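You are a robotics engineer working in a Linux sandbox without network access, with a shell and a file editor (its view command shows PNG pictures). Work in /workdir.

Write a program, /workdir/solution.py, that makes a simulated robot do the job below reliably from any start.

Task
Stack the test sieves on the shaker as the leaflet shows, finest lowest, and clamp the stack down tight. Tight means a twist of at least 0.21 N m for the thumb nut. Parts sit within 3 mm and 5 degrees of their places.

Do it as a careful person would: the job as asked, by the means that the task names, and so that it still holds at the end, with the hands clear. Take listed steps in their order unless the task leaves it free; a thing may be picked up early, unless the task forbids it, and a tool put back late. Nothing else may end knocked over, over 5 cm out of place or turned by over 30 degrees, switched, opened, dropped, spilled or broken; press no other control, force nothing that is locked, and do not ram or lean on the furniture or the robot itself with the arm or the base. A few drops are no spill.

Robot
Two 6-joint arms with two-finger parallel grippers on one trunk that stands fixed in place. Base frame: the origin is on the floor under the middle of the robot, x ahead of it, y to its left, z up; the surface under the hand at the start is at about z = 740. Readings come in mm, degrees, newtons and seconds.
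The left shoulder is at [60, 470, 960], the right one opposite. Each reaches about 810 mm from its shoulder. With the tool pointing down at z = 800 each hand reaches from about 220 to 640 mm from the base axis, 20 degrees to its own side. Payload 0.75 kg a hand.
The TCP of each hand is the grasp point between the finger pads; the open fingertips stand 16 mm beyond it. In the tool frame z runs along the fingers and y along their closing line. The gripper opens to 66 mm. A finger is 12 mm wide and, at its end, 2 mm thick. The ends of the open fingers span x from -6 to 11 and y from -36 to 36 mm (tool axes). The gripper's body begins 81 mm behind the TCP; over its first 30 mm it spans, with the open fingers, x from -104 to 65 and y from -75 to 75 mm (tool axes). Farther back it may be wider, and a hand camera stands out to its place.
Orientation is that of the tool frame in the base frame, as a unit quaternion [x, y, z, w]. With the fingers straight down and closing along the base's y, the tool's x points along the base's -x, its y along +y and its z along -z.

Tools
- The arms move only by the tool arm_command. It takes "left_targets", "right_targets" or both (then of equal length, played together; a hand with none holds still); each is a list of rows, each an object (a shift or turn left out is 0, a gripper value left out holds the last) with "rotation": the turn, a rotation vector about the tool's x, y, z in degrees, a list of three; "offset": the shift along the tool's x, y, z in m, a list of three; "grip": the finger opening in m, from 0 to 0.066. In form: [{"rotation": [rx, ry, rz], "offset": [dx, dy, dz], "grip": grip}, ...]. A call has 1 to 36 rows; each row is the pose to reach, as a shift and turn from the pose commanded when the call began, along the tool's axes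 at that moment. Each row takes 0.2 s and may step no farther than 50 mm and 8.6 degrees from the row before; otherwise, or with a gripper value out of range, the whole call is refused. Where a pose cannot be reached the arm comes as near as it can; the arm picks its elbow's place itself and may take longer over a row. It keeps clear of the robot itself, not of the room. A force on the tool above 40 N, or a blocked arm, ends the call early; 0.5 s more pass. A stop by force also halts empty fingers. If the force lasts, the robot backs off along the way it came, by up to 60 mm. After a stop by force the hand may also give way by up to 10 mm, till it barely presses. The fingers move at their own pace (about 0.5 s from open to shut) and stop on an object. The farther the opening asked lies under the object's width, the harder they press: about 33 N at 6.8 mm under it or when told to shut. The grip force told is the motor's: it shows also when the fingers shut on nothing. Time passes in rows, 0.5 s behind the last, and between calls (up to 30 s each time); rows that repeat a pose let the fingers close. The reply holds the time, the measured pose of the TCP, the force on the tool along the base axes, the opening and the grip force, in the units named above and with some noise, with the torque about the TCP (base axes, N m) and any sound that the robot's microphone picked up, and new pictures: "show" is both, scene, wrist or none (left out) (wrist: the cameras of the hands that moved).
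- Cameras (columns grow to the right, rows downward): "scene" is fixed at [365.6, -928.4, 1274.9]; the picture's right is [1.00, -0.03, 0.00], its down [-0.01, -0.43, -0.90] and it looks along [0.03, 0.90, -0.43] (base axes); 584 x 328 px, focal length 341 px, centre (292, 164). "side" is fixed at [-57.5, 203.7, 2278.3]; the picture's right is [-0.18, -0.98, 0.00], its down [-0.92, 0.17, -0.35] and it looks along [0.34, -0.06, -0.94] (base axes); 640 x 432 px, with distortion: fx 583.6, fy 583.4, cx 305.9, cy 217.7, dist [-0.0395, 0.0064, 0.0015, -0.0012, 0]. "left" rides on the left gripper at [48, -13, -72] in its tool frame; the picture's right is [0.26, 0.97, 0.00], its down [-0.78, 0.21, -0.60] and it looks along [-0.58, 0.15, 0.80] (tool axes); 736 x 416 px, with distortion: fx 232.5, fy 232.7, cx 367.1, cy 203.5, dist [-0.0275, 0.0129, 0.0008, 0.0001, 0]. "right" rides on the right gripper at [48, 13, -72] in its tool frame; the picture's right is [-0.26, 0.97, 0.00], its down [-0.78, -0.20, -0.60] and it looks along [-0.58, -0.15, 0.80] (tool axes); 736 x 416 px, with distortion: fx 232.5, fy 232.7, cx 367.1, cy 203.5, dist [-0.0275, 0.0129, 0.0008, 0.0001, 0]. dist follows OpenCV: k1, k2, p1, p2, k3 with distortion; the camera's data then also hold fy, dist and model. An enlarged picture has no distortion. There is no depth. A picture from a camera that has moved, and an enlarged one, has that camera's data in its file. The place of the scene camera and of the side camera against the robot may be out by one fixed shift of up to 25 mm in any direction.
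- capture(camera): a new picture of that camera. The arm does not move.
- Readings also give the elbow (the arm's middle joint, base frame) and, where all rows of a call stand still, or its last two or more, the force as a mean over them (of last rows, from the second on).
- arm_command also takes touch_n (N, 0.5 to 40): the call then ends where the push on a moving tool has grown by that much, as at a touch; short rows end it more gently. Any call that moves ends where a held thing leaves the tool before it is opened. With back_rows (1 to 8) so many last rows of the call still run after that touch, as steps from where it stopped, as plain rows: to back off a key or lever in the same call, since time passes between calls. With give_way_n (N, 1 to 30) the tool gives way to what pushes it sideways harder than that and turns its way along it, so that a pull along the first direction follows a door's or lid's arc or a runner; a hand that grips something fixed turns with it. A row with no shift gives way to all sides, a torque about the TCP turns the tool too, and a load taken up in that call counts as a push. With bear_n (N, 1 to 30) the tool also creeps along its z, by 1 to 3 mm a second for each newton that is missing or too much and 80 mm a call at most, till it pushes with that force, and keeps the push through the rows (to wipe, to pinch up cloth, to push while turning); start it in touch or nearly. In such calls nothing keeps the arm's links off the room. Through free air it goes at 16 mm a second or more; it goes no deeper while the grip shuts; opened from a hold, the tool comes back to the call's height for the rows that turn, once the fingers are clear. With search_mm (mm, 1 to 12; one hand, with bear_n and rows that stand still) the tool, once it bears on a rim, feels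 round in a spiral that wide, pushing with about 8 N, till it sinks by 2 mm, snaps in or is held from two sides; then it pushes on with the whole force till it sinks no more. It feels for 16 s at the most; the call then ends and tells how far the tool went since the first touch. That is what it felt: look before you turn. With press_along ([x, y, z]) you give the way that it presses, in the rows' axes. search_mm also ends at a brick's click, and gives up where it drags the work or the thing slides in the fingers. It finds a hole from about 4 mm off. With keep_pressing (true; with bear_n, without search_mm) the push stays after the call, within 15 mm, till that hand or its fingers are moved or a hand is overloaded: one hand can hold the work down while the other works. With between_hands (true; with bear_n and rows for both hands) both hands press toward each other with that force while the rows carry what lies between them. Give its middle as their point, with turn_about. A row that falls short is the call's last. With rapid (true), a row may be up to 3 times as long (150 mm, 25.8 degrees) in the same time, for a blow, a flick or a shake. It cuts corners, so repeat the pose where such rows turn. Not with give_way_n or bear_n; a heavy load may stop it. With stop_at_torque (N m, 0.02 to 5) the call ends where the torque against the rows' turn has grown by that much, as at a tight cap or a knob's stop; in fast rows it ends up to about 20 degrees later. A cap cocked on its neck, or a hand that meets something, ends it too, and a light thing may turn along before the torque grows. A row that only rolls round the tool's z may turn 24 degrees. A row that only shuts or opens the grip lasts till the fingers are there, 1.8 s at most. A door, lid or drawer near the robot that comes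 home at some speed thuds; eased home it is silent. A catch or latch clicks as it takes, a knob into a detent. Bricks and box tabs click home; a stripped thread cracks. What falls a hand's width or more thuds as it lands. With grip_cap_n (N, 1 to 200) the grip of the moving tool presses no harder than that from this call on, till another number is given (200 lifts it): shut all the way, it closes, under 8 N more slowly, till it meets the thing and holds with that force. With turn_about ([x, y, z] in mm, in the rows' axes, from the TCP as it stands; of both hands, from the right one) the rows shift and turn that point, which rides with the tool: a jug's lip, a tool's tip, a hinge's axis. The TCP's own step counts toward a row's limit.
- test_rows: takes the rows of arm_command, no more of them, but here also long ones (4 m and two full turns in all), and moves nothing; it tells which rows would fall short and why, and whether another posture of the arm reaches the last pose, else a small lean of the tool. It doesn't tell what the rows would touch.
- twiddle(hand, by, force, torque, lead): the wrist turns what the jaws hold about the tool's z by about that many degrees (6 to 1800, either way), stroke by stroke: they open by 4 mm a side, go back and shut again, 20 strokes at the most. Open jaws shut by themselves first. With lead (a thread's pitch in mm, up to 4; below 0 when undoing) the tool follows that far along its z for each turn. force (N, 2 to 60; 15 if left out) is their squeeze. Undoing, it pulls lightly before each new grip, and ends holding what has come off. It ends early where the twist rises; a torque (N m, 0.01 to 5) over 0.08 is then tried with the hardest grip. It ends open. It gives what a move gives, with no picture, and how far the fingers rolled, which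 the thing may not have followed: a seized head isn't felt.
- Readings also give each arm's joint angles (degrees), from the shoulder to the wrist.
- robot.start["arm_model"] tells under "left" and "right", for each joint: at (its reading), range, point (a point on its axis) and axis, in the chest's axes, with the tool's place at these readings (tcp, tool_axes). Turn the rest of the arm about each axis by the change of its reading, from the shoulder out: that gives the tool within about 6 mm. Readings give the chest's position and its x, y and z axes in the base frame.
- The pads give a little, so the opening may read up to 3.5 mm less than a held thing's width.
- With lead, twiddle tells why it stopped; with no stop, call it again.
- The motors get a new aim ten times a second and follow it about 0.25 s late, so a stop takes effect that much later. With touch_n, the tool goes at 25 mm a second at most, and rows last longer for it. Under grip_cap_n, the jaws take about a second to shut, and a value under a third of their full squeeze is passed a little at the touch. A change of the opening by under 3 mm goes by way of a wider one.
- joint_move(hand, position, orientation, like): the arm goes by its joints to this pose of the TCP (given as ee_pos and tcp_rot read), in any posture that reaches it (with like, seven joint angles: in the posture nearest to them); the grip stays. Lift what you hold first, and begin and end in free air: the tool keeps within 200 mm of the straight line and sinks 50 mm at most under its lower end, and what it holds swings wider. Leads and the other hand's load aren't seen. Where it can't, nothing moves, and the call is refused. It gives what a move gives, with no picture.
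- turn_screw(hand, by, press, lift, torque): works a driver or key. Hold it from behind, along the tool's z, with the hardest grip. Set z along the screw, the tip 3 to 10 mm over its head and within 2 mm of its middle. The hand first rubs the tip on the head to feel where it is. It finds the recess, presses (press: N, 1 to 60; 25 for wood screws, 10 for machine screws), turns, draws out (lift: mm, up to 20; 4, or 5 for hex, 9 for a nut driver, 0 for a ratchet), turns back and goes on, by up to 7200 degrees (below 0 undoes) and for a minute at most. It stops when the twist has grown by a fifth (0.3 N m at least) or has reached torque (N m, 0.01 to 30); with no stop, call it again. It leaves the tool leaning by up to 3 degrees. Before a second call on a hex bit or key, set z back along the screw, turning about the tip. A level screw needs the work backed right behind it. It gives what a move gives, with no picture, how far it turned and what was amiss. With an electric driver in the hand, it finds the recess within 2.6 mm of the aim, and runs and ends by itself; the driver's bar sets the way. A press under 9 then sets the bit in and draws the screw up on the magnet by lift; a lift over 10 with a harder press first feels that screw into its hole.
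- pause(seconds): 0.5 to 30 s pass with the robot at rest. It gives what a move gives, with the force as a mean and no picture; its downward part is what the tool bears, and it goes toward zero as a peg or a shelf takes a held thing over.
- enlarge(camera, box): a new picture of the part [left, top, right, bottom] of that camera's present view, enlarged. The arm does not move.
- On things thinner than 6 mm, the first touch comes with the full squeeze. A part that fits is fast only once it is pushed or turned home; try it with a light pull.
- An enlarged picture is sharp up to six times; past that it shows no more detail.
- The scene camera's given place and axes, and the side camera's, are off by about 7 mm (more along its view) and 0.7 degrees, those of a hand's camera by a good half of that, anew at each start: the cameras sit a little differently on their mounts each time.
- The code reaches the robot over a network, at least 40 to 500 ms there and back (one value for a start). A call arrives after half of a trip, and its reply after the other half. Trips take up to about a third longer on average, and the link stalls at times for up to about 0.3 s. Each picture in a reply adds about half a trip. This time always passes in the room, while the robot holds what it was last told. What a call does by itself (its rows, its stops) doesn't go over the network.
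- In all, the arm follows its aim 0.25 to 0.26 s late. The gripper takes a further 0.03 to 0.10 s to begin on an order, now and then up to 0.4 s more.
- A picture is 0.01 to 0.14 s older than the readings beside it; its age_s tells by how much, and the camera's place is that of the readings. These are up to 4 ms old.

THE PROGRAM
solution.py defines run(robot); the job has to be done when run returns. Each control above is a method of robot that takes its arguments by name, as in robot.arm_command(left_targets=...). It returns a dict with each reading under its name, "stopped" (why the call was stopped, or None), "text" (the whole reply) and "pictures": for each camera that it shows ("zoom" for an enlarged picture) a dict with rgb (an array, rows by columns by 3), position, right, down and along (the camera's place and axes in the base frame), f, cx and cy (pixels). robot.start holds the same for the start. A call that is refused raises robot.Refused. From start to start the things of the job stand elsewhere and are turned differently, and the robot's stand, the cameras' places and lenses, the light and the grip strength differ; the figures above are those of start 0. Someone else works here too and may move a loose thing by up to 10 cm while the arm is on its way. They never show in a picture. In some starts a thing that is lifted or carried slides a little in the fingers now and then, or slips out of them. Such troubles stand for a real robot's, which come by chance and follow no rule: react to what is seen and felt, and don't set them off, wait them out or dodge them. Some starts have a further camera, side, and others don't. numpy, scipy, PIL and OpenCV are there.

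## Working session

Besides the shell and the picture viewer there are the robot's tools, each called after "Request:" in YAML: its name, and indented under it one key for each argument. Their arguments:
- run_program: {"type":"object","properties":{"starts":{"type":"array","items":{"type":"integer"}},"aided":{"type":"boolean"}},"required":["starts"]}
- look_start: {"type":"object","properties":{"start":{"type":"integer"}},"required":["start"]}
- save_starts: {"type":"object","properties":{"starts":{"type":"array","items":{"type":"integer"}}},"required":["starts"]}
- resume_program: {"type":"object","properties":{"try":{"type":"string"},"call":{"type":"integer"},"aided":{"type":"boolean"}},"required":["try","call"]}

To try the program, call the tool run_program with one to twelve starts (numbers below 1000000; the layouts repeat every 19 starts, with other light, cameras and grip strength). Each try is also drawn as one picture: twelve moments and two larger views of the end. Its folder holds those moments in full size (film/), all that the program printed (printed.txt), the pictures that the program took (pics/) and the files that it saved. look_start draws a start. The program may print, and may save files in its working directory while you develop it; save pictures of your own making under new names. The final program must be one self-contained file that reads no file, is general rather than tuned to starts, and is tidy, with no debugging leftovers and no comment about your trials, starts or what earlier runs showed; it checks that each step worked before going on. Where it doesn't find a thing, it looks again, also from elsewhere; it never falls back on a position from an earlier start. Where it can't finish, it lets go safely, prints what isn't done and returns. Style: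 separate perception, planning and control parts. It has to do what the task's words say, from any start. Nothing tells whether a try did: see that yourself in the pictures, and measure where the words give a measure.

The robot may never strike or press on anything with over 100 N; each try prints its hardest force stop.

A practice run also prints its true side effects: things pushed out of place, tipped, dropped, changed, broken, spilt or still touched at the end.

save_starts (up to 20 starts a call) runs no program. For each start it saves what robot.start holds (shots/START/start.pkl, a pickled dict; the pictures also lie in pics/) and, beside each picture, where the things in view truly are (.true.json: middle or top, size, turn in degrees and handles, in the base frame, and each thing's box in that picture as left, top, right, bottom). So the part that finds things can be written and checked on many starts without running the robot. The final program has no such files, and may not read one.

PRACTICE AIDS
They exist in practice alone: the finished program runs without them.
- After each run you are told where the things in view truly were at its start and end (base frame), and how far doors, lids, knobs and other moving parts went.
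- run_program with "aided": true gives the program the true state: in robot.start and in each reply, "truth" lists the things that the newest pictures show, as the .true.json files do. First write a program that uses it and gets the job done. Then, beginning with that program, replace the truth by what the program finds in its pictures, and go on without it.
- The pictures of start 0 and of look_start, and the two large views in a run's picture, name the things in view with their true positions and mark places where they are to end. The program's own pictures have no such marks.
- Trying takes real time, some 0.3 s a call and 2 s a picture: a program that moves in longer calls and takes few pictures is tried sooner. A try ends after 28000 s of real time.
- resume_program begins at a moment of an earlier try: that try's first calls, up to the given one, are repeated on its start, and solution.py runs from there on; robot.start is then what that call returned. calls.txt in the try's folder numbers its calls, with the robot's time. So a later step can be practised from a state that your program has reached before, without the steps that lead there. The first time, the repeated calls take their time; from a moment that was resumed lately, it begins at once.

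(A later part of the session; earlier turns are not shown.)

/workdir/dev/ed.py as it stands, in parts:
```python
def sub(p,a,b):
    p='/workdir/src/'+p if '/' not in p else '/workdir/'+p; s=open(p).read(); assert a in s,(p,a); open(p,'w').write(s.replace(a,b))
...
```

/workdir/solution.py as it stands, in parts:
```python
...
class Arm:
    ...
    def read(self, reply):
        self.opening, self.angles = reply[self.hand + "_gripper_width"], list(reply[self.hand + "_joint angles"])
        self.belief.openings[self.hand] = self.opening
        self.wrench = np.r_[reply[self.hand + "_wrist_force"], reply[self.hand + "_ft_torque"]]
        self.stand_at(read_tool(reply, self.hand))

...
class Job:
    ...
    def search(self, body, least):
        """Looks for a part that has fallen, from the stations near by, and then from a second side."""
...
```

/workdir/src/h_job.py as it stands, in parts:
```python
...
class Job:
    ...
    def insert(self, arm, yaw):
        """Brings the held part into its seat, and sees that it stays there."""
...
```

```bash
cd /workdir; cat src/f_plan.py; cat dev/build.py
```

```text
# ---------------------------------------------------------------- planning

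def box_points(low, high, spacing):
    """Points on the faces of a box."""
    axes = [np.linspace(a, b, 2 + int((b - a) / spacing)) for a, b in zip(low, high)]
    points = np.stack(np.meshgrid(*axes), -1).reshape(-1, 3)
    return points[((points == low) | (points == high)).any(1)]


def gripper_points(opening):
    """Points on the gripper, in the tool frame."""
    points = [box_points((-30, -75, -105), (30, 75, -81), 9), box_points((-104, -22, -150), (-30, 22, -108), 9),
              box_points((40, -25, -92), (66, 25, -68), 9), box_points((-38, -45, -215), (38, 45, -105), 16)]
    for rise, side in itertools.product(np.arange(0, 95, 6.0), (-1, 1)):
        y = sorted(side * (opening / 2 + np.array([0, Fingers.thickness + 0.47 * rise])))
        points.append(box_points((max(-30, Fingers.far - 0.38 * rise), y[0], Fingers.tip - rise),
                                 (min(30, Fingers.near + 0.33 * rise), y[1], Fingers.tip - rise), 9))
    return np.unique(np.vstack(points), axis=0)


def span(a, b):
    """About how far the hand goes between two postures."""
    return norm((a - b) * (450, 400, 300, 150, 150, 60))


def low_tracks(start, end):
    """Tracks that curve low across the table and change height beside the higher end, and the share of a turn done along them."""
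    if start[2] > end[2]:
        tracks, shares = low_tracks(end, start)
        return tracks[:, ::-1], 1 - shares[::-1]
    feet = [end] + [end + reach * toward(side * DEG) for reach in (70, 125, 160) for side in range(60, 301, 20)]
    share, tracks = np.linspace(0, 1, 32)[:, None], []
    for foot, height, bulge in itertools.product(feet, (46, 70), (0, -50, 50, -100, 100, -170, 170)):
        a, b = (np.r_[point[:2], TABLE_Z + height] for point in (start, foot))
        across = np.cross((0, 0, 1), b - a) / (norm(b - a) + 1e-6)
        tracks.append(np.r_[np.linspace(start, a, 3)[:-1], a + share * (b - a) + bulge * np.sin(math.pi * share) * across,
                            np.linspace(b, foot, 9)[1:], np.linspace(foot, end, 11)[1:]])
    return np.array(tracks), np.clip((np.arange(len(tracks[0])) - 2) / 35, 0, 1)


class Grip:
    """A way to hold a part: which hand, how it leans, and its spin about the part's upright axis."""

    def __init__(self, hand, shape, twist, lean, spin):
        self.hand, self.shape, self.twist, self.lean, self.spin = hand, shape, twist, lean, spin
        self.style = hand, twist, lean

    def spun(self, spin):
        return Grip(self.hand, self.shape, self.twist, self.lean, spin)

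    def tool(self, pose):
        """The tool's pose on a part at pose; the spin counts from the base's x.

        Leaning fingers grip higher, so that their lowest corner stays as high.
        """
        higher = shift(z=5 * (math.cos(self.lean) + abs(math.sin(self.lean)) - 1))
        return (pose @ turn_z(self.spin - heading(pose)) @ shift(*self.shape.pinch) @ higher
                @ tool_down(self.twist, self.lean) @ inv(Fingers.pinch))


class Move:
    """One pick and place: the grip, the turn on the way, and the spot on the table if it is only a stopover."""

    def __init__(self, cost, grip, turn, spot=None):
        self.cost, self.grip, self.turn, self.spot = cost, grip, turn, spot


class Planner:
    SPINS = np.arange(24) * 15 * DEG
    WIDE, ROOMY, FRONT = 30.0, 12.0, 245.0
    BEAM = block((-500, -2000, 0), (176, 2000, 865))
    STACKED = [prism(Sieve.radius, 0, 155), block((-12, -95, 172), (12, 95, 204))]

    def __init__(self, belief):
        self.belief, self.bodies = belief, belief.bodies
        self.clouds, self.reserved, self.shunned, self.backdrop, self.busy = {}, [], [], None, None

    @contextmanager
    def minding(self, hand):
        """Plans made inside keep clear of this arm, where it is now."""
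        self.busy = hand
        try:
            yield
        finally:
            self.busy = None

    def shun(self, hand, tool):
        """Makes a pose that led to trouble dearer, so that the next try goes another way."""
        self.shunned.append((hand, tool))

    def fence(self):
        """The leaflet leans back behind the parts on the left: marks that space as one to stay out of."""
        x, y = self.bodies["shaker"].pose[:2, 3]
        back = max([x + 120] + [body.pose[0, 3] + min(body.shape.radius, 40) for body in self.belief.known()
                               if body.pose[1, 3] > y + 60]) + 25 - x
        slope = 28 * DEG
        self.backdrop = np.array([[-math.cos(slope), 0, math.sin(slope), back * math.cos(slope) + 45 * math.sin(slope)],
                                  [0, -1, 0, 0], [0, 0, 1, -225]])

    def gap(self, points, skip=()):
        """How far these points stay from the things that stand about, up to WIDE."""
        least = self.WIDE
        for body in self.belief.known():
            if body.holder or body in skip:
                continue
            shaker = body.name == "shaker"
            local = carry(inv(body.pose), points[points[:, 2] < body.pose[2, 3] + (230 if shaker else 0) + 1.5 * self.WIDE])
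            if shaker and len(local) and self.backdrop is not None:
                behind = distance_to(self.backdrop, local).min()
                least = min(least, max(behind, 18 + behind / 3))
            local = local[(abs(local[:, :2]) < body.shape.radius + self.WIDE).all(1)]
            if len(local):
                solids = body.shape.solids + (self.reserved if shaker else [])
                least = min(least, *(distance_to(solid, local).min() for solid in solids))
        return least

    def clearance(self, hand, q, opening, skip=(), table=False):
        """How far the hand, its forearm and its load stay from other things, and from the robot's beam."""
        size = 4 * math.ceil(opening / 4)
        if size not in self.clouds:
            self.clouds[size] = gripper_points(size)
        tool, frames = self.belief.tool(hand, q), self.belief.chains[hand].frames(q)
        forearm = np.linspace(frames[2, :3, 3], frames[3, :3, 3], 24)
        side = 35 * frames[2, :3, 1]
        points = [carry(tool, self.clouds[size])] + [forearm + k * side - (0, 0, 40) for k in (-1, -0.5, 0, 0.5, 1)]
        for load in self.belief.known():
            if load.holder == hand:
                top = load.shape.stencil[::3, :3]
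                points.append(carry(tool @ load.pose, np.r_[top, top * (1, 1, 0) - (0, 0, load.shape.height)]))
        points = np.vstack(points)
        gaps = [self.gap(points, skip), distance_to(self.BEAM, points).min(), points[:, 2].min() - TABLE_Z if table else self.WIDE]
        if self.busy == OTHER[hand]:
            gaps.append(cdist(points, self.belief.chains[self.busy].bones(self.belief.postures[self.busy])).min() - 90)
        return min(gaps)

    def cost(self, hand, tool, opening, skip=(), rises=(0, 30), least=4.0):
        """What it costs to stand at this pose and straight above it; infinite where that cannot be done."""
        chain, total = self.belief.chains[hand], 0.0
        if chain.too_far(tool):
            return math.inf
        postures = [self.belief.posture_for(hand, shift(z=rise) @ tool, 1) for rise in rises]
        if min(map(chain.room, postures)) < 2.5 * DEG:
            return math.inf
        for q in postures:
            gap = self.clearance(hand, q, opening, skip=skip)
            if gap < least:
                return math.inf
            total += (max(0, 20 - gap) / 10) ** 2 + (max(0, 22 * DEG - chain.room(q, 12 * DEG)) / (10 * DEG)) ** 2 + 0.03 * q[5] ** 2
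        return total / len(rises) + sum(4 for side, bad in self.shunned if side == hand and norm(bad[:3, 3] - tool[:3, 3]) < 55
                                        and norm(to_step(inv(bad) @ tool)[3:]) < 20 * DEG)

    def grips(self, shape, spins):
        return [Grip(hand, shape, twist, lean * DEG, spin)
                for hand, twist, lean, spin in itertools.product(HANDS, shape.twists, shape.leans, spins)]

    def grip_cost(self, body, grip, pose, rises=(0, 30)):
        blind = 2.0 if body.name not in RINGS and grip.lean < 0 else 0.0
        tool = grip.tool(pose)
        askew = (tool[2, 1] / 0.2) ** 2
        return self.cost(grip.hand, tool, grip.shape.opening, (body,), rises) + (grip.lean / (32 * DEG)) ** 2 + blind + askew

    def ranked(self, body, grips, pose, rises=(0, 30)):
        costs = [(self.grip_cost(body, grip, pose, rises), grip) for grip in grips]
        return sorted((pair for pair in costs if pair[0] < math.inf), key=lambda pair: pair[0])

    def spins_on(self, body, pose):
        return heading(pose) + (np.array([0, math.pi]) if body.shape.period else self.SPINS)

    def seat_grips(self, body, seat):
        """The grips that can put a part into its seat, cheapest first."""
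        return self.ranked(body, self.grips(body.shape, self.spins_on(body, seat)), seat, (0, body.shape.entry + 16))

    def spins_for(self, body, end_spin, end):
        """The spins at which to take a part so that it comes to lie as end does."""
        if body.shape.period or body.label_known:
            return end_spin - heading(end) + heading(body.pose) + np.array([0, math.pi])
        return self.SPINS

    def spots(self, body, effort):
        """Free places on the table round the shaker, with their crowding; effort says which come first."""
        x, y = self.bodies["shaker"].pose[:2, 3]
        radius = min(body.shape.radius, 60)
        disc = np.vstack([circle(r, TABLE_Z + 6, 16)[:, :3] for r in (radius, radius / 2, 1)])
        places = np.array(list(itertools.product(np.arange(-185, 70, 17) + x, np.arange(-340, 400, 17) + y)))
        gaps = np.array([self.gap(disc + (*place, 0), (body,)) for place in places])
        order = 2.5 * (self.WIDE - gaps) + [effort(place) for place in places]
        order[gaps < 11] = math.inf
        while order.min() < math.inf:
            best = order.argmin()
            yield upright(*places[best], TABLE_Z + body.shape.height), ((self.WIDE - gaps[best]) / 15) ** 2
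            order[norm(places - places[best], axis=1) < 40] = math.inf

    def resting_place(self, hand, body):
        """A free place on the table, near by, where the hand can put down what it holds."""
        now = self.belief.place(body)
        for spot, _ in self.spots(body, lambda place: norm(place - now[:2, 3])):
            for turn in sorted(wrap(self.SPINS[::2]), key=abs):
                pose = spot @ turn_z(heading(now) + turn)
                if self.cost(hand, pose @ inv(body.pose), body.shape.opening) < 4:
                    return pose
        raise Trouble(f"no free place to put the {body.name} down")

    def move(self, body, seat, endings):
        """The next move toward the seat, if there is one; endings are the grips that work there, with their costs."""
        best, costs = Move(math.inf, None, 0), {}
        for cost, ending in endings:
            for spin in self.spins_for(body, ending.spin, seat) if cost < best.cost else ():
                total = cost + self.kept_cost(costs, body, ending.spun(spin), body.pose)
                if total < best.cost:
                    best = Move(total, ending.spun(spin), ending.spin - spin)
        if endings and best.cost > endings[0][0] + 5:
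            best = min(best, self.stopover(body, seat, endings), key=lambda move: move.cost)
        return best if best.grip else None

    def kept_cost(self, costs, body, grip, pose):
        key = grip.style, round(grip.spin / DEG) % 360
        if key not in costs:
            costs[key] = self.grip_cost(body, grip, pose)
        return costs[key]

    def lies(self, body, grips, pose, spot):
        """The cheapest move between pose and spot for each way that the part may lie at the spot."""
        best, costs = {}, {}
        for (cost, grip), spin in itertools.product(grips, self.SPINS):
            lie = round((heading(pose) + spin - grip.spin) / DEG) % 180 if body.shape.period or body.label_known else 0
            if body.shape.period and self.gap(carry(spot @ turn_z(lie * DEG), body.shape.stencil[::3, :3]), (body,)) < 14:
                continue
            cost += self.kept_cost(costs, body, grip.spun(spin), spot)
            if cost < (best[lie].cost if lie in best else math.inf):
                best[lie] = Move(cost, grip, spin - grip.spin, spot)
        return best

    def stopover(self, body, seat, endings):
        """A move to a place on the table from which the part can be taken to its seat."""
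        def varied(grips):
            styles = list(dict.fromkeys(grip.style for _, grip in grips))
            styles = [style for hand in HANDS for style in [style for style in styles if style[0] == hand][:5]]
            return [pair for pair in grips if pair[1].style in styles]

        best = Move(math.inf, None, 0)
        picks = varied(self.ranked(body, self.grips(body.shape, self.spins_on(body, body.pose)), body.pose))
        if not picks:
            return best
        shoulders = [self.belief.chains[grips[0][1].hand].shoulder[:2] for grips in (picks, endings)]
        spots = self.spots(body, lambda place: max(480, *(norm(place - shoulder) for shoulder in shoulders)))
        for tried, (spot, crowding) in enumerate(itertools.islice(spots, 30)):
            if best.grip and tried > 4:
                break
            onward = self.lies(body, varied(endings), seat, spot)
            for lie, move in self.lies(body, picks if onward else [], body.pose, spot).items():
                move.cost += 1.5 + crowding + (onward[lie].cost if lie in onward else math.inf)
                best = min(best, move, key=lambda move: move.cost)
        return best

    def margin(self, grip, pose, skip):
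        """The room for error in a grip on a part at pose: to the things around, or to the joints' limits."""
        chain, tool = self.belief.chains[grip.hand], grip.tool(pose)
        if chain.too_far(tool):
            return -math.inf
        q = self.belief.posture_for(grip.hand, tool, 1)
        room = 3.5 * chain.room(q) / DEG
        return room if room < -10 else min(room, self.clearance(grip.hand, q, grip.shape.opening, skip=skip))

    def handy(self, body, margin=ROOMY):
        """Whether a part can be gripped with this margin once the stack is built and the other parts are gone."""
        loose = [other for other in self.belief.known() if other.name != "shaker" and not other.placed]
        self.reserved = self.STACKED
        found = any(self.margin(grip, body.pose, loose) >= margin for grip in self.grips(body.shape, self.spins_on(body, body.pose)))
        self.reserved = []
        return found

    def removal(self, body):
        """A move that takes a part to a free place at the front, if it can be gripped well where it is."""
        picks = [(cost, grip) for cost, grip in self.ranked(body, self.grips(body.shape, self.spins_on(body, body.pose)), body.pose)
                 if self.margin(grip, body.pose, (body,)) >= self.ROOMY][:8]
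        if not picks:
            return None
        shoulder, front = self.belief.chains[picks[0][1].hand].shoulder[:2], self.bodies["shaker"].pose[0, 3]
        spots = self.spots(body, lambda place: max(480, norm(place - shoulder)) + 3 * max(0, place[0] - front))
        moves = [(move.cost + crowding, move) for spot, crowding in itertools.islice(spots, 5)
                 for move in self.lies(body, picks, body.pose, spot).values()]
        if not moves:
            raise Trouble(f"no free place for the {body.name}")
        return min(moves, key=lambda pair: pair[0])[1]

    def hooking(self, ring):
        """The roomiest grip that hooks a far ring, if any does, and where it sets in, from the ring's middle."""
        def setting(grip, angles):
            side, swerve, lean = np.clip(angles, (-720, -Hook.swerve, -52), (720, Hook.swerve, 52)) * DEG
            grip, aside = Grip(grip.hand, Hook, grip.twist, lean, side + swerve), Hook.aside * toward(side)
            return max(self.margin(grip, shift(*ring.pose[:3, 3] + aside), (ring,)), -99), grip, aside

        seeds = [(grip, np.array([side, grip.spin, grip.lean]) / DEG) for side in self.SPINS
                 for grip in self.grips(Hook, (-Hook.swerve * DEG, Hook.swerve * DEG))]
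        found = []
        for grip, angles in sorted(seeds, key=lambda seed: -setting(*seed)[0])[:6]:
            simplex = angles - np.r_[np.zeros((1, 3)), np.diag((10, 8, 3) * np.sign(angles + 0.1))]
            found.append(setting(grip, minimize(lambda x: -setting(grip, x)[0], angles, method="Nelder-Mead",
                                                options={"initial_simplex": simplex, "maxfev": 80}).x))
        margin, grip, aside = max(found, key=lambda option: option[0])
        return grip if margin > 3 else None, aside

    def rake_grip(self, yoke):
        """The best grip for taking up the yoke as a rake."""
        def cost(grip):
            arc = Rake.arc(grip.tool(yoke.pose), yoke.pose @ turn_z(grip.spin - heading(yoke.pose)),
                           Rake.raised, Rake.raised_lean - grip.lean)
            return abs(grip.lean) + sum(self.cost(grip.hand, tool, Rake.opening, (yoke,)) for tool in arc[::4])

        grip = min(self.grips(Rake, self.spins_on(yoke, yoke.pose)), key=cost)
        if cost(grip) == math.inf:
            raise Trouble("the yoke cannot be taken by its end")
        return grip

    def raking(self, yoke, body, length=75.0):
        """The next pull with the held yoke that brings a part nearer: its course, the yoke's pitch and skew, and the way."""
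        hand, best = yoke.holder, (math.inf, None)
        inward = (self.belief.chains[hand].shoulder - body.pose[:3, 3]) * (1, 1, 0)
        rim = carry(body.pose, circle(body.shape.radius, 10 - body.shape.height, 24)[:, :3])
        for course in sorted(np.arange(48) * 7.5 * DEG, key=lambda course: -toward(course) @ inward)[:24]:
            way = length * toward(course)
            lane = self.gap(np.vstack([rim + share * way for share in np.linspace(0.2, 1, 6)]), (body,))
            effort = ((self.WIDE - lane) / 10) ** 2 - 6 * toward(course) @ inward / norm(inward)
            for pitch, skew in itertools.product(np.array([72, 64, 56, 48, 40]) * DEG, np.arange(-32, 33, 8) * DEG) if lane > 5 else ():
                total = effort + (skew / (24 * DEG)) ** 2 + (pitch / (16 * DEG) - 4) ** 2 / 2
                tool = Rake.behind(body, course, pitch, skew) @ inv(yoke.pose)
                for step in (0, 0, 0), (0, 0, 35), way / 2, way:
                    if total < best[0]:
                        total += self.cost(hand, shift(*step) @ tool, Yoke.width, (body,), (0,), 8)
                best = min(best, (total, (course, pitch, skew), way), key=lambda option: option[0])
        if best[1] is None:
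            raise Trouble(f"no free way to draw the {body.name} out")
        return best[1:]

    def sweep(self, nut):
        """The best way to turn a nut on its stud: grips that follow each other clockwise."""
        best, spins = (math.inf, None), np.arange(150, -151, -10) * DEG
        for hand, lean in itertools.product(HANDS, [lean for lean in Nut.leans if lean >= 0]):
            grips = [Grip(hand, nut.shape, 0, lean * DEG, spin) for spin in spins]
            costs = [self.cost(hand, grip.tool(nut.pose), Nut.opening, (nut,), (8, 0), 1) for grip in grips]
            runs = [(np.mean(costs[a:b]) + max(costs[a:b]) / 2 + 30 / (b - a - 1) + (lean / 32) ** 2, grips[a:b])
                    for a, b in itertools.combinations(range(len(spins) + 1), 2) if 5 < b - a < 20]
            best = min(best, *runs, key=lambda run: run[0])
        if best[1] is None:
            raise Trouble(f"no room to turn the {nut.name}")
        return best[1]

    def viewpoint(self, hand, target, opening, slant, distances, dislike):
        """A tool pose for a look at the target, and its cost.

        The line of sight slants by this angle from the fingers; dislike gives a cost for the eye's place.
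        """
        x, y, _ = target - self.belief.chains[hand].shoulder
        ahead, mount, best = math.atan2(y, x), self.belief.mount(hand), (math.inf, None)
        for (far, distance), lean, swing in itertools.product(enumerate(distances), (22, 8, 36), (0, -30, 30, -60, 60)):
            tool = tool_down(ahead + swing * DEG, lean * DEG)
            ray = (tool @ turn_y(-slant))[:3, 2]
            eye = target - distance * ray
            effort = 0.8 * far + abs(lean - 22) / 25 + abs(swing) / 100 + dislike(eye)
            if effort < best[0]:
                tool[:3, 3] = eye - (tool @ mount)[:3, 3]
                effort += self.cost(hand, tool, opening, rises=(0,), least=18)
                effort += (self.WIDE - self.gap(np.linspace(target - 60 * ray, eye, 30))) / 12
                best = min(best, (effort, tool), key=lambda pair: pair[0])
        return best

    def straight(self, hand, start, end):
        """Postures along the straight line between two tool poses, without the first."""
        step = to_step(inv(start) @ end)
        count = 1 + int(max(norm(step[:3]) / 15, norm(step[3:]) / (8 * DEG)))
        return [self.belief.posture_for(hand, blend(start, end, (i + 1) / count)) for i in range(count)]

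    def risk(self, hand, path, opening, floor, budget=math.inf):
        """What it costs to pass near things in these postures; infinite if nearer than floor, or beyond the joints' range."""
        chain, total = self.belief.chains[hand], 0.0
        least = min(1.5 * DEG, chain.room(self.belief.postures[hand]) - DEG)
        for q in path:
            gap = self.clearance(hand, q, opening, table=True) if chain.room(q) >= least else -math.inf
            total += max(0, 24 - gap) ** 2
            if gap < floor or total > budget:
                return math.inf
        return total

    def route(self, hand, goal, opening):
        """Postures that take the tool to goal well clear of everything, by way of one free pose near each end."""
        chain, start = self.belief.chains[hand], self.belief.tool(hand)
        end = self.belief.posture_for(hand, goal)
        if chain.room(end) < 1.5 * DEG:
            self.shun(hand, goal)
            raise Trouble("a pose is out of reach")
        ends = [self.clearance(hand, q, opening, table=True) for q in (self.belief.postures[hand], end)]
        floor = min(min(ends) - 1.5, 8)

        def ways_out(pose, gap):
            inward = (chain.shoulder - pose[:3, 3]) * (1, 1, 0)
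            inward /= norm(inward)
            high = max(0, 1045 - pose[2, 3])
            steps = [(0, 0, 40), (0, 0, 90), (-80, 0, 25), (-110, 0, 70), 50 * inward + (0, 0, 50), 130 * inward + (0, 0, 70),
                     40 * inward + (0, 0, high), 130 * inward + (0, 0, high), (-110, 0, high)]
            sidesteps = [100 * toward(angle) + (0, 0, 45) for angle in self.SPINS[::3]] if gap < self.WIDE else []
            found = [(0.0, [self.belief.posture_for(hand, pose)])]
            for step, detour in [(step, 0) for step in steps] + [(step, 250) for step in sidesteps]:
                path = found[0][1] + self.straight(hand, pose, shift(*step) @ pose)
                found.append((detour + norm(step) + self.risk(hand, path[1:], opening, min(gap - 1.5, 8)), path))
            return [way for way in found if way[0] < math.inf]

        options = sorted(((out + into + span(a[-1], b[-1]), a, b) for (out, a), (into, b)
                          in itertools.product(ways_out(start, ends[0]), ways_out(goal, ends[1]))), key=lambda way: way[0])
        best, path = math.inf, None
        for length, a, b in options:
            if length > best:
                break
            middle = list(np.linspace(a[-1], b[-1], 2 + int(span(a[-1], b[-1]) / 15))[1:])
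            length += self.risk(hand, middle, opening, floor, best - length)
            if length < best:
                best, path = length, a[1:] + middle + b[-2::-1]
        if path is None:
            self.shun(hand, start)
            self.shun(hand, goal)
            raise Trouble("no free way for the arm")
        load = next((body for body in self.belief.known() if body.holder == hand), None)
        return self.carriage(load, path, opening, floor) if load else path

    def hazard(self, load, tracks):
        """The length of tracks for a load's underside, counted more where it would fall far, or onto something."""
        ground = tracks.reshape(-1, 3) * (1, 1, 0) + (0, 0, TABLE_Z + 4)
        aside = np.min([distance_to(solid, carry(inv(body.pose), ground)) for body in self.belief.known()
                        if not body.holder and not body.placed for solid in body.shape.solids] + [ground[:, 0] - self.FRONT], 0)
        over = np.clip((min(load.shape.radius, 40) + 12 - aside) / 16, 0, 1).reshape(tracks.shape[:2])
        weight = 1 + (tracks[..., 2] - TABLE_Z) * (0.006 + 0.06 * over)
        return (weight[:, 1:] * norm(np.diff(tracks, axis=1), axis=2)).sum(1)

    def carriage(self, load, plain, opening, floor):
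        """A way to carry a load low and over bare table, if there is a safer one than the plain way."""
        hand, base = load.holder, carry(load.pose, np.array([0, 0, -load.shape.height]))
        first = self.belief.postures[hand]
        track = np.array([carry(self.belief.tool(hand, q), base) for q in [first] + plain])
        best, path = self.hazard(load, track[None])[0] + self.risk(hand, plain, opening, floor), plain
        tracks, shares = low_tracks(track[0], track[-1])
        tools = [self.belief.tool(hand, first + share * (plain[-1] - first)) for share in shares]
        hazards = self.hazard(load, tracks)
        for i in hazards.argsort():
            if hazards[i] > best:
                break
            poses = [shift(*point - carry(tool, base)) @ tool for point, tool in zip(tracks[i], tools)]
            poses = [pose for before, pose in zip(poses, poses[1:]) if abs(pose - before).max() > 1e-6]
            for stride in (7, 1):
                cost = hazards[i] + self.risk(hand, (self.belief.posture_for(hand, pose, 1) for pose in poses[::-stride]),
                                              opening, floor, best - hazards[i])
                if cost > best:
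                    break
            else:
                postures = [self.belief.posture_for(hand, pose) for pose in poses]
                if abs(np.diff(postures, axis=0)).max() < 25 * DEG:
                    best, path = cost, postures
        return path


"""build.py [extra.py]: joins the modules, and a development tail, into solution.py"""
import sys,glob
s=''.join(open(f).read() for f in sorted(glob.glob('/workdir/src/*.py'))).rstrip()+'\n'
for f in sys.argv[1:]: s+='\n\n'+open('/workdir/dev/'+f).read()
open('/workdir/solution.py','w').write(s); compile(s,'s','exec'); print(len(s.splitlines()),'lines')
```

```bash
cd /workdir; grep -H "TROUBLE\|REFUSED" runs/04[56]_*/log.txt | cut -c1-210; for s in 121 123; do echo == $s; grep -n -B28 -A14 "does not sit" runs/045_start$s/log.txt | cut -c1-150; done
```

```text
runs/045_start115/log.txt:[375 528s] TROUBLE Trouble('the cover is not where it was')
runs/045_start116/log.txt:[161 274s] TROUBLE Trouble('the yellow is not where it was')
runs/045_start117/log.txt:[115 153s] TROUBLE Trouble('the purple is not where it was')
runs/045_start118/log.txt:[187 262s] TROUBLE Trouble('the orange does not reach its place as it lies in the fingers')
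runs/045_start120/log.txt:[76 120s] TROUBLE Trouble('the blue is not where it was')
runs/045_start121/log.txt:[341 541s] TROUBLE Trouble('the yoke does not sit in its place')
runs/045_start122/log.txt:[346 474s] TROUBLE Stopped('the right arm stopped: stopped in row 11 (right hand): the held thing left the tool; the commanded pose is now the measured one')
runs/045_start123/log.txt:[136 202s] TROUBLE Trouble('the yellow is not where it was')
runs/045_start123/log.txt:[437 621s] TROUBLE Trouble('the yoke does not sit in its place')
runs/046_start124/log.txt:[79 112s] TROUBLE Trouble('the blue is not where it was')
runs/046_start124/log.txt:[397 530s] TROUBLE Stopped('the right arm stopped: stopped in row 10 (right hand): the held thing left the tool; the commanded pose is now the measured one')
runs/046_start125/log.txt:[348 501s] TROUBLE Stopped('the left arm stopped: stopped in row 8 (left hand): the held thing left the tool; the commanded pose is now the measured one')
runs/046_start125/log.txt:[458 669s] TROUBLE Trouble('the yoke is not in the hand')
runs/046_start126/log.txt:[305 506s] TROUBLE Stopped('the left arm stopped: stopped in row 8 (left hand): the held thing left the tool; the commanded pose is now the measured one')
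runs/046_start127/log.txt:[125 229s] TROUBLE Trouble('the blue is not where it was')
runs/046_start130/log.txt:[129 208s] TROUBLE Trouble('a pose is out of reach')
runs/046_start130/log.txt:[149 231s] TROUBLE Trouble('a pose is out of reach')
== 121
457-[328 527s]     track cover OK sup 0.90 sh 0.88 sc 0.63 [ 0.11  0.02 -0.23 -0.06 -0.03  0.03]
458-[328 527s]     track stud OK sup 0.94 sh 0.89 sc 0.71 [-0.04  0.08  0.01  0.03  0.01 -0.01]
459-[328 527s]     track stud OK sup 1.00 sh 0.90 sc 0.89 [ 0.07 -0.03 -0.02 -0.01 -0.01 -0.01]
460-[328 527s]     track yoke OK sup 0.96 sh 0.80 sc 0.68 [-0.03  0.14  0.17  0.    0.18 -0.1 ]
461-[330 530s]   dock [ 2.4   0.72  1.09 -0.44 -0.07 -0.03] -> [-1.26  0.32 -1.06 -0.38 -0.12 -0.1 ]
462-[332 532s]   dock [-1.26  0.32 -1.06 -0.38 -0.12 -0.1 ] -> [ 0.08  0.23 -0.   -0.21 -0.15 -0.21]
463-[333 532s]   look 88 left [187.   0. 736. 310.]
464-[333 532s]     track yoke OK sup 1.00 sh 0.32 sc 0.87 [ 0.11  0.02 -1.48 -0.32 -0.02  0.01]
465-[333 532s]     track shaker FAIL sup 0.00 sh 0.03 sc -inf [-0.  0.  0. -0. -0.  0.]
466-[333 532s]     track black OK sup 0.84 sh 0.22 sc 0.63 [-0.29 -0.45  0.57 -0.11  0.06 -0.01]
467-[333 532s]     track cover OK sup 0.91 sh 0.40 sc 0.73 [-0.14  0.31 -0.31  0.08  0.01  0.  ]
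468-[333 532s]     track stud FAIL sup 0.00 sh 0.00 sc -inf [ 0.  0.  0. -0. -0. -0.]
469-[333 532s]     track stud FAIL sup 0.00 sh 0.00 sc -inf [ 0.  0.  0. -0. -0. -0.]
470-[334 532s]   look 89 right [307. 194. 513. 310.]
471-[334 532s]     track shaker OK sup 0.98 sh 0.23 sc 0.75 [ 0.05 -0.07  0.02  0.01  0.01  0.  ]
472-[334 532s]     track black OK sup 0.86 sh 0.24 sc 0.50 [ 0.23  0.26  0.08 -0.02 -0.    0.03]
473-[334 532s]     track cover OK sup 0.90 sh 0.88 sc 0.61 [ 0.23  0.04 -0.16 -0.03 -0.03  0.04]
474-[334 532s]     track stud OK sup 0.87 sh 0.88 sc 0.70 [-0.09  0.    0.04  0.03  0.01  0.  ]
475-[334 532s]     track stud OK sup 1.00 sh 0.90 sc 0.87 [ 0.15 -0.05 -0.04 -0.   -0.01 -0.05]
476-[334 532s]     track yoke OK sup 0.97 sh 0.80 sc 0.68 [-0.04  0.09  0.47  0.31  0.06 -0.2 ]
477-[336 536s]   dock [ 0.5  -0.34  1.92 -0.3  -0.18 -0.04] -> [-0.26  0.22 -0.28 -0.23 -0.06 -0.13]
478-[337 537s]   sink 6.3 [ 0.47  0.22  6.87 -0.34 -0.45  0.33] F [ 6.6  -5.7   1.5   0.02  0.16  0.08] w 23.8
479-[338 538s]   sink 12.6 [-0.48 -0.05  2.41 -0.27 -0.22  0.24] F [ 14.   -10.5    6.2    0.23   0.07   0.08] w 23.8
480-[338 538s]  LOWER yoke True
481-[338 538s]  release yoke [ 0.59  0.45  0.59 -0.73  0.84 -0.45]
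482-[341 541s]   look 90 left [264.   0. 720. 258.]
483-[341 541s]     track yoke OK sup 1.00 sh 0.64 sc 0.84 [-0.82 -1.28  2.68  1.48  0.76 -0.11]
484-[341 541s]  rests True [-0.45 -0.63  2.11  1.24  0.77 -0.1 ]
485:[341 541s] TROUBLE Trouble('the yoke does not sit in its place')
486-[341 541s]  stack yoke
487-[341 541s]  park right
488-[344 554s]   look 91 left [160   0 576 235]
489-[344 554s]     track shaker OK sup 0.83 sh 0.77 sc 0.63 [-0.99  0.05  0.    0.02  0.28  0.01]
490-[344 554s]     adopt yoke [489.33  92.94 972.14] sc 0.79
491-[344 554s]  FALLEN yoke [489.54  92.96 965.14] tilt 2 0.63
492-[346 561s]   look 92 left [166.   0. 595. 243.]
493-[346 561s]     track yoke OK sup 0.99 sh 0.96 sc 0.81 [-0.95  0.3  -1.28 -1.38 -1.18 -0.58]
494-[346 561s] MOVE yoke  left twist 0 lean -24 spin 89 turn 1 cost 6.5 None 0.0s
495-[346 561s]  pick yoke left
496-[348 567s]   look 93 left [ 64.   0. 684. 351.]
497-[348 567s]     track yoke OK sup 0.97 sh 0.88 sc 0.81 [-0.55  0.2   0.8  -0.23  0.01  0.49]
498-[350 569s]   dock [ -1.27   1.07 -27.04   0.15   0.19   0.55] -> [ 0.41 -0.94  0.46  0.07  0.04 -0.31]
499-[351 569s]   look 94 left None
== 123
580-[424 608s]     track cover OK sup 0.80 sh 0.61 sc 0.55 [-0.12  0.13 -0.38 -0.1   0.03  0.02]
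581-[424 608s]     track stud OK sup 1.00 sh 1.00 sc 0.86 [-0.21 -0.06  0.1   0.02  0.   -0.03]
582-[424 608s]     track stud OK sup 0.99 sh 1.00 sc 0.81 [ 0.15 -0.1  -0.02 -0.04 -0.04 -0.01]
583-[424 608s]     track yoke OK sup 0.88 sh 0.79 sc 0.57 [-2.11  0.24  0.44 -0.77 -0.14 -0.06]
584-[426 611s]   dock [  0.55  -1.8  -11.14  -0.1    0.07   0.2 ] -> [-0.7   0.16 -1.92 -0.21 -0.14  0.08]
585-[427 611s]   look 114 left [234.   0. 736. 284.]
586-[427 611s]     track yoke OK sup 1.00 sh 0.35 sc 0.91 [-0.06 -0.19 -0.3   0.56 -0.23  0.17]
587-[427 611s]     track shaker FAIL sup 0.00 sh 0.02 sc -inf [ 0. -0.  0.  0. -0.  0.]
588-[427 611s]     track black OK sup 0.88 sh 0.18 sc 0.65 [ 0.04 -0.03 -0.02 -0.01  0.02  0.  ]
589-[427 611s]     track cover OK sup 0.90 sh 0.41 sc 0.68 [-0.08  0.22  0.02  0.01 -0.01 -0.  ]
590-[427 611s]     track stud FAIL sup 0.00 sh 0.00 sc -inf [ 0. -0.  0. -0. -0.  0.]
591-[427 611s]     track stud FAIL sup 0.00 sh 0.00 sc -inf [ 0. -0.  0. -0. -0.  0.]
592-[428 611s]   look 115 right [309. 204. 516. 321.]
593-[428 611s]     track shaker OK sup 0.98 sh 0.23 sc 0.73 [-0.04 -0.05  0.09 -0.01  0.02  0.06]
594-[428 611s]     track black OK sup 0.82 sh 0.13 sc 0.59 [-0.16 -0.42  0.05 -0.02 -0.02  0.02]
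595-[428 611s]     track cover OK sup 0.88 sh 0.76 sc 0.58 [ 0.06  0.12 -0.27 -0.06 -0.    0.05]
596-[428 611s]     track stud OK sup 1.00 sh 1.00 sc 0.83 [-0.13 -0.06  0.06  0.01  0.   -0.02]
597-[428 611s]     track stud OK sup 0.97 sh 1.00 sc 0.82 [ 0.07 -0.04 -0.01 -0.01 -0.02 -0.01]
598-[428 611s]     track yoke OK sup 0.97 sh 0.80 sc 0.61 [-0.18 -0.12  0.1  -0.93  0.16 -0.29]
599-[430 614s]   dock [ 0.01  0.42 -3.65 -0.16  0.34  0.16] -> [-1.2   0.49 -0.18 -0.16  0.14  0.13]
600-[432 616s]   dock [-1.2   0.49 -0.18 -0.16  0.14  0.13] -> [-0.1   0.2   0.14 -0.16  0.12  0.1 ]
601-[433 617s]   sink 5.9 [-0.22 -0.21  5.67 -0.15 -0.21 -0.27] F [ 7.   -4.2   1.6   0.06  0.11 -0.05] w 23.6
602-[434 618s]   sink 13.8 [-0.64 -0.31 -1.38 -0.09  0.09 -0.1 ] F [ 3.9  -3.4   1.4   0.13  0.07  0.05] w 23.6
603-[434 618s]  LOWER yoke True
604-[434 618s]  release yoke [ 0.23 -0.97  4.38  0.01 -0.4   0.27]
605-[437 621s]   look 116 left [254.   0. 696. 250.]
606-[437 621s]     track yoke OK sup 0.99 sh 0.67 sc 0.83 [ 0.77  1.14  2.2  -2.13 -0.44  0.43]
607-[437 621s]  rests True [ 0.46  0.49  1.82 -1.41 -0.49  0.39]
608:[437 621s] TROUBLE Trouble('the yoke does not sit in its place')
609-[437 621s]  stack yoke
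610-[437 621s]  park right
611-[440 634s]   look 117 left [160   0 576 235]
612-[440 634s]     track shaker OK sup 0.83 sh 0.76 sc 0.65 [ 0.66  0.34  0.81  0.01 -0.13  0.01]
613-[440 634s]     adopt yoke [489.01  89.12 971.22] sc 0.82
614-[440 634s]  FALLEN yoke [489.09  89.11 964.22] tilt 1 0.63
615-[442 640s]   look 118 left [167.   0. 588. 238.]
616-[442 640s]     track yoke OK sup 0.99 sh 0.95 sc 0.85 [ 0.19 -0.38 -0.69  0.83  0.47 -0.21]
617-[442 640s] MOVE yoke  left twist 0 lean -24 spin 90 turn 0 cost 6.4 None 0.0s
618-[442 640s]  pick yoke left
619-[444 646s]   look 119 left [ 75.   0. 668. 335.]
620-[444 646s]     track yoke OK sup 0.99 sh 0.91 sc 0.81 [ 1.02 -0.26  1.05  0.27  0.1   0.22]
621-[446 648s]   dock [ -1.15   1.2  -26.32   0.05   0.2    0.18] -> [ 0.4  -1.29 -0.65  0.05 -0.01 -0.32]
622-[447 648s]   look 120 left [ 60.   0. 699. 361.]
```

```bash
cd /workdir; grep -nE "MOVE|HOOK|DRAG|MISTURN|FALLEN|TROUBLE|REFUSED| pick| insert|set_down|END|Error" runs/046_start130/log.txt | cut -c1-170 | head -30; echo; grep -n -B22 "TROUBLE" runs/046_start130/log.txt | cut -c1-150 | head -60
```

```text
29:[16 32s] MOVE pan  left twist -90 lean 0 spin 75 turn 105 cost 1.9 None 0.4s
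30:[16 32s]  pick pan left
41:[28 50s]  insert left 
61:[45 81s] MOVE purple label right twist -90 lean 28 spin 457 turn 38 cost 3.4 None 0.1s
62:[45 81s]  pick purple right
73:[57 99s]  insert right 
97:[75 122s]  MISTURN purple True 1.0 looks 1
103:[79 130s] MOVE blue label left twist -90 lean -10 spin 365 turn -171 cost 1.7 None 0.0s
104:[79 130s]  pick blue left
115:[91 148s]  insert left 
141:[112 180s]  MISTURN blue True -2.6 looks 1
148:[117 193s] MOVE green label right twist -90 lean -45 spin 604 turn 11 cost 5.6 None 0.0s
149:[117 193s]  pick green right
159:[129 208s]  insert right 
160:[129 208s] TROUBLE Trouble('a pose is out of reach')
163:[131 210s]  set_down right 
173:[139 217s] MOVE green label right twist 90 lean 42 spin 611 turn 3 cost 6.0 None 0.0s
174:[139 217s]  pick green right
183:[149 231s]  insert right 
184:[149 231s] TROUBLE Trouble('a pose is out of reach')
187:[151 234s]  set_down right 
197:[159 241s] MOVE green label right twist -90 lean 28 spin -45 turn 179 cost 6.2 None 0.0s
198:[159 241s]  pick green right
207:[168 253s]  insert right 
231:[186 280s]  MISTURN green True -3.0 looks 1
233:[186 280s] MOVE yellow label left twist -90 lean -10 spin 465 turn 75 cost 1.3 None 0.0s
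234:[186 280s]  pick yellow left
245:[198 297s]  insert left 
276:[217 327s]  MISTURN yellow True 2.5 looks 1
285:[224 342s] MOVE orange label right twist 90 lean -35 spin 307 turn 173 cost 3.8 None 0.0s

138-[112 180s]   look 29 left [159.   0. 528. 209.]
139-[112 180s]     track shaker OK sup 0.97 sh 0.39 sc 0.74 [-0.26 -0.31 -0.27  0.01 -0.01  0.07]
140-[112 180s]     track blue OK sup 0.91 sh 0.92 sc 0.64 [-0.06  0.2   0.16 -0.02 -0.09 -0.02]
141-[112 180s]  MISTURN blue True -2.6 looks 1
142-[112 180s]  stack green
143-[112 180s]  park left
144-[115 190s]   look 30 right [209.   2. 568. 205.]
145-[115 190s]     track green OK sup 0.94 sh 0.79 sc 0.66 [ 0.62  0.73  0.6  -0.21 -0.12  0.02]
146-[117 193s]   look 31 right [205.   0. 565. 203.]
147-[117 193s]     track green OK sup 0.92 sh 0.83 sc 0.68 [0.28 0.29 0.05 0.05 0.07 0.01]
148-[117 193s] MOVE green label right twist -90 lean -45 spin 604 turn 11 cost 5.6 None 0.0s
149-[117 193s]  pick green right
150-[120 200s]   look 32 right [151. 107. 491. 298.]
151-[120 200s]     track green OK sup 1.00 sh 0.60 sc 0.70 [ 0.05  0.36 -0.36  0.29 -0.49  0.02]
152-[122 202s]   dock [  0.66   0.96 -27.32  -0.01   0.27   0.05] -> [-0.22 -3.1  -0.48 -0.5  -0.1  -0.24]
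153-[123 202s]   look 33 right [ 93.  72. 521. 314.]
154-[123 202s]     track green OK sup 0.98 sh 0.66 sc 0.73 [-0.13  0.27  0.11 -0.   -0.3  -0.07]
155-[125 204s]   dock [-0.25 -2.22 -0.07 -0.27  0.02 -0.25] -> [-0.8  -1.21 -0.81 -0.35  0.24 -0.39]
156-[126 205s]   sink 17.8 [ 2.74  3.04  0.19  0.42 -0.33  0.35] F [-2.6  -1.6   5.3  -0.07  0.05 -0.02] w 20.3
157-[129 208s]   look 34 right [ 58.  64. 500. 314.]
158-[129 208s]     track green OK sup 0.96 sh 0.49 sc 0.75 [ 6.24  1.19  3.13 -4.68  4.48  1.37]
159-[129 208s]  insert right 
160:[129 208s] TROUBLE Trouble('a pose is out of reach')
--
162-[130 208s]     track green OK sup 0.95 sh 0.48 sc 0.76 [0.67 0.16 0.32 0.13 0.73 0.21]
163-[131 210s]  set_down right 
164-[133 212s]   look 36 right [ 54.  74. 496. 324.]
165-[133 212s]     track green OK sup 0.95 sh 0.47 sc 0.79 [0.28 0.04 0.08 0.21 0.25 0.12]
166-[135 214s]   dock [  2.3    1.73 -14.72   0.34  -0.31  -0.15] -> [-1.48 -3.55 -1.48 -0.37  0.4   0.01]
167-[136 215s]   sink 12.0 [-0.11  1.08 -2.37  0.05  0.2  -0.1 ] F [-2.2  -1.6   7.8   0.14  0.19  0.1 ] w 2.2
168-[136 215s]  release green [ 0.    0.   -0.13 -0.36  0.58  0.  ]
169-[139 217s]   look 37 right [108.  93. 500. 315.]
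170-[139 217s]     track green OK sup 0.92 sh 0.63 sc 0.68 [ 0.6   1.54  0.82 -0.39  0.34 -0.18]
171-[139 217s]  rests True [ 0.39  1.01 -0.   -0.01  0.01  0.01]
172-[139 217s]  stack green
173-[139 217s] MOVE green label right twist 90 lean 42 spin 611 turn 3 cost 6.0 None 0.0s
174-[139 217s]  pick green right
175-[142 226s]   look 38 right [218.   0. 659. 250.]
176-[142 226s]     track green OK sup 0.98 sh 0.65 sc 0.78 [-0.25 -0.88  0.11 -0.14  0.02 -0.06]
177-[144 228s]   dock [  1.06  -1.02 -27.66  -0.2   -0.04  -0.33] -> [-0.37 -0.8  -0.34  0.05  0.08  0.21]
178-[145 228s]   look 39 right [243.   0. 685. 250.]
179-[145 228s]     track green OK sup 0.99 sh 0.77 sc 0.77 [-0.17 -0.07  0.12  0.14  0.09  0.02]
180-[146 229s]   sink 17.4 [ 2.21  1.79  0.84  0.14 -0.07  0.39] F [ 0.2   0.1   3.8  -0.13 -0.01  0.01] w 19.9
181-[149 231s]   look 40 right [268.   0. 710. 250.]
182-[149 231s]     track green OK sup 0.98 sh 0.61 sc 0.77 [ 3.27  1.34  0.9  -2.05  1.33  0.5 ]
183-[149 231s]  insert right 
184:[149 231s] TROUBLE Trouble('a pose is out of reach')
```

```bash
cd /workdir; python dev/build.py; python - <<'E'
import ast,re,collections
s=open('/workdir/solution.py').read(); t=ast.parse(s)
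loads=collections.Counter()
defs=[]
for n in ast.walk(t):
    if isinstance(n,ast.Name) and isinstance(n.ctx,ast.Load): loads[n.id]+=1
    if isinstance(n,ast.Attribute) and isinstance(n.ctx,ast.Load): loads[n.attr]+=1
    if isinstance(n,(ast.FunctionDef,ast.ClassDef)): defs.append((n.name,n.lineno))
    if isinstance(n,ast.Name) and isinstance(n.ctx,ast.Store): defs.append((n.id,n.lineno))
    if isinstance(n,ast.Attribute) and isinstance(n.ctx,ast.Store): defs.append((n.attr,n.lineno))
    if isinstance(n,(ast.Import,ast.ImportFrom)):
        for a in n.names: defs.append((a.asname or a.name,n.lineno))
print('never loaded',sorted({d for d in defs if not loads[d[0]] and d[0] not in('_','__init__','run')}))
for f in ast.walk(t):
    if isinstance(f,ast.FunctionDef):
        used={n.id for n in ast.walk(f) if isinstance(n,ast.Name) and isinstance(n.ctx,ast.Load)}
        st={n.id for n in ast.walk(f) if isinstance(n,ast.Name) and isinstance(n.ctx,ast.Store)}|{a.arg for a in f.args.args}
        u=st-used-{'_','self','cls'}
        if u: print(f.name,f.lineno,u)
print('long',[(i+1,len(l)) for i,l in enumerate(s.splitlines()) if len(l)>135])
print([l for l in s.splitlines() if re.search(r'\b(start \d|trial|earlier|debug|truth|TODO)\b',l)])
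E
```

```text
2342 lines
never loaded []
edges 313 {'eye'}
long [(1372, 136)]
['    def trial(self, view, name, pose, spread=ON_TABLE):', '            match = self.trial(view, "shaker", pose)', '        match = self.trial(view, kind, poses[kind])', '                rivals = {rival: self.trial(view, rival, poses[rival]) for rival in ("pan", "cover")}', '            match = self.trial(view, body.name, pose, self.FALLEN)']
```

```bash
cd /workdir; sed -i 's/self\.trial(/self.fit_at(/g; s/def trial(/def fit_at(/' src/e_scene.py; grep -rn "trial" src dev/spy.py; python - <<'E'
import sys; sys.path.insert(0,'/workdir/dev')
from ed import *
sub('f_plan.py','''    """Tracks that curve low across the table and change height beside the higher end, and the share of a turn done along them."""''','''    """Tracks that curve low over the table and rise beside the higher end, and the share of a turn done along them."""''')
E
cp -r src src_v47; python dev/build.py spy.py
```

```text
2497 lines
```

Request:
run_program:
  starts: [126,127,115,122]

```text
start 126: the program ran to its end; ended at 1319 s after 720 calls; force stops 0; side effects: none; picture: runs/047_start126/film.png
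truly, at the start (base frame, mm): catch pan middle [474.0, 327.0, 752.0], turned 108.0 degrees; test sieve middle [436.0, -224.0, 752.0], turned -72.0 degrees; test sieve middle [330.0, 105.0, 752.0], turned 155.0 degrees; test sieve middle [666.0, -180.0, 752.0], turned -46.0 degrees; test sieve middle [485.0, 206.0, 752.0], turned 44.0 degrees; test sieve middle [322.0, -303.0, 752.0], turned -12.0 degrees; test sieve middle [353.0, 386.0, 752.0], turned 78.0 degrees; test sieve middle [536.0, -105.0, 752.0], turned 73.0 degrees; sieve cover middle [449.0, 504.0, 753.0], turned 156.0 degrees; clamp yoke middle [465.0, -448.0, 747.0], turned 125.0 degrees; thumb nut middle [594.0, 59.0, 749.0], turned -164.0 degrees; thumb nut middle [406.0, -129.0, 749.0], turned 145.0 degrees
truly, at the end (base frame, mm): catch pan middle [490.0, 41.0, 798.0], turned -145.0 degrees; test sieve middle [490.0, 40.0, 816.0], turned 92.0 degrees; test sieve middle [490.0, 40.0, 834.0], turned -91.0 degrees; test sieve middle [490.0, 40.0, 852.0], turned -92.0 degrees; test sieve middle [489.0, 40.0, 870.0], turned 91.0 degrees; test sieve middle [490.0, 40.0, 887.0], turned -91.0 degrees; test sieve middle [490.0, 40.0, 905.0], turned 91.0 degrees; test sieve middle [491.0, 39.0, 923.0], turned 89.0 degrees; sieve cover middle [491.0, 40.0, 943.0], turned 52.0 degrees; clamp yoke middle [491.0, 40.0, 965.0], turned -90.0 degrees; thumb nut middle [490.0, 118.0, 981.0], turned -145.0 degrees; thumb nut middle [490.0, -38.0, 981.0], turned 76.0 degrees
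The sieves are stacked and clamped.

start 127: the program ran to its end; ended at 1539 s after 792 calls; force stops 0; side effects: none; picture: runs/047_start127/film.png
truly, at the start (base frame, mm): catch pan middle [552.0, 404.0, 752.0], turned 80.0 degrees; test sieve middle [420.0, -133.0, 752.0], turned -69.0 degrees; test sieve middle [381.0, 109.0, 752.0], turned -68.0 degrees; test sieve middle [626.0, -301.0, 752.0], turned 4.0 degrees; test sieve middle [626.0, 210.0, 752.0], turned 103.0 degrees; test sieve middle [465.0, -261.0, 752.0], turned -82.0 degrees; test sieve middle [354.0, 283.0, 752.0], turned 7.0 degrees; test sieve middle [720.0, -169.0, 752.0], turned -128.0 degrees; sieve cover middle [416.0, 455.0, 753.0], turned 93.0 degrees; clamp yoke middle [391.0, -442.0, 747.0], turned -97.0 degrees; thumb nut middle [527.0, 292.0, 749.0], turned 180.0 degrees; thumb nut middle [362.0, -47.0, 749.0], turned -100.0 degrees
truly, at the end (base frame, mm): catch pan middle [540.0, 39.0, 798.0], turned 6.0 degrees; test sieve middle [541.0, 39.0, 816.0], turned -91.0 degrees; test sieve middle [541.0, 38.0, 834.0], turned -91.0 degrees; test sieve middle [541.0, 38.0, 852.0], turned 87.0 degrees; test sieve middle [541.0, 38.0, 870.0], turned 88.0 degrees; test sieve middle [540.0, 38.0, 887.0], turned 91.0 degrees; test sieve middle [540.0, 38.0, 905.0], turned 91.0 degrees; test sieve middle [539.0, 38.0, 923.0], turned -91.0 degrees; sieve cover middle [540.0, 39.0, 943.0], turned 94.0 degrees; clamp yoke middle [539.0, 39.0, 965.0], turned 90.0 degrees; thumb nut middle [540.0, 118.0, 981.0], turned 170.0 degrees; thumb nut middle [540.0, -38.0, 981.0], turned -93.0 degrees
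The sieves are stacked and clamped.

start 115: the program ran to its end; ended at 1212 s after 686 calls; force stops 0; side effects: none; picture: runs/047_start115/film.png
truly, at the start (base frame, mm): catch pan middle [561.0, 424.0, 752.0], turned -82.0 degrees; test sieve middle [433.0, -159.0, 752.0], turned -3.0 degrees; test sieve middle [402.0, 238.0, 752.0], turned -73.0 degrees; test sieve middle [536.0, -298.0, 752.0], turned -116.0 degrees; test sieve middle [589.0, 242.0, 752.0], turned 178.0 degrees; test sieve middle [331.0, -304.0, 752.0], turned -87.0 degrees; test sieve middle [419.0, 382.0, 752.0], turned 171.0 degrees; test sieve middle [639.0, -103.0, 752.0], turned 55.0 degrees; sieve cover middle [459.0, 537.0, 753.0], turned 42.0 degrees; clamp yoke middle [464.0, -491.0, 747.0], turned -19.0 degrees; thumb nut middle [372.0, -10.0, 749.0], turned -112.0 degrees; thumb nut middle [348.0, 107.0, 749.0], turned -180.0 degrees
truly, at the end (base frame, mm): catch pan middle [491.0, 40.0, 798.0], turned -156.0 degrees; test sieve middle [491.0, 40.0, 816.0], turned -89.0 degrees; test sieve middle [491.0, 40.0, 834.0], turned 89.0 degrees; test sieve middle [492.0, 39.0, 852.0], turned -90.0 degrees; test sieve middle [492.0, 40.0, 870.0], turned 91.0 degrees; test sieve middle [491.0, 40.0, 887.0], turned 91.0 degrees; test sieve middle [491.0, 40.0, 905.0], turned -88.0 degrees; test sieve middle [490.0, 41.0, 923.0], turned 93.0 degrees; sieve cover middle [489.0, 41.0, 943.0], turned -62.0 degrees; clamp yoke middle [489.0, 39.0, 965.0], turned 90.0 degrees; thumb nut middle [490.0, -38.0, 981.0], turned -114.0 degrees; thumb nut middle [490.0, 118.0, 981.0], turned 156.0 degrees
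The sieves are stacked and clamped.

start 122: the program ran to its end; ended at 1176 s after 696 calls; force stops 0; side effects: none; picture: runs/047_start122/film.png
truly, at the start (base frame, mm): catch pan middle [411.0, 390.0, 752.0], turned 22.0 degrees; test sieve middle [418.0, -134.0, 752.0], turned 87.0 degrees; test sieve middle [329.0, 213.0, 752.0], turned 1.0 degrees; test sieve middle [584.0, -280.0, 752.0], turned -99.0 degrees; test sieve middle [484.0, 263.0, 752.0], turned 71.0 degrees; test sieve middle [318.0, -268.0, 752.0], turned -178.0 degrees; test sieve middle [337.0, 82.0, 752.0], turned 104.0 degrees; test sieve middle [564.0, -158.0, 752.0], turned -69.0 degrees; sieve cover middle [561.0, 401.0, 753.0], turned 13.0 degrees; clamp yoke middle [395.0, -382.0, 747.0], turned 22.0 degrees; thumb nut middle [362.0, -54.0, 749.0], turned 23.0 degrees; thumb nut middle [308.0, -188.0, 749.0], turned 132.0 degrees
truly, at the end (base frame, mm): catch pan middle [491.0, 40.0, 798.0], turned 114.0 degrees; test sieve middle [491.0, 40.0, 816.0], turned 91.0 degrees; test sieve middle [491.0, 39.0, 834.0], turned 90.0 degrees; test sieve middle [490.0, 39.0, 852.0], turned -91.0 degrees; test sieve middle [490.0, 40.0, 870.0], turned 87.0 degrees; test sieve middle [491.0, 40.0, 887.0], turned 91.0 degrees; test sieve middle [491.0, 41.0, 905.0], turned 89.0 degrees; test sieve middle [491.0, 41.0, 923.0], turned -92.0 degrees; sieve cover middle [491.0, 40.0, 943.0], turned -29.0 degrees; clamp yoke middle [491.0, 39.0, 965.0], turned 90.0 degrees; thumb nut middle [490.0, 118.0, 981.0], turned -14.0 degrees; thumb nut middle [490.0, -38.0, 981.0], turned 51.0 degrees
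The sieves are stacked and clamped.
```

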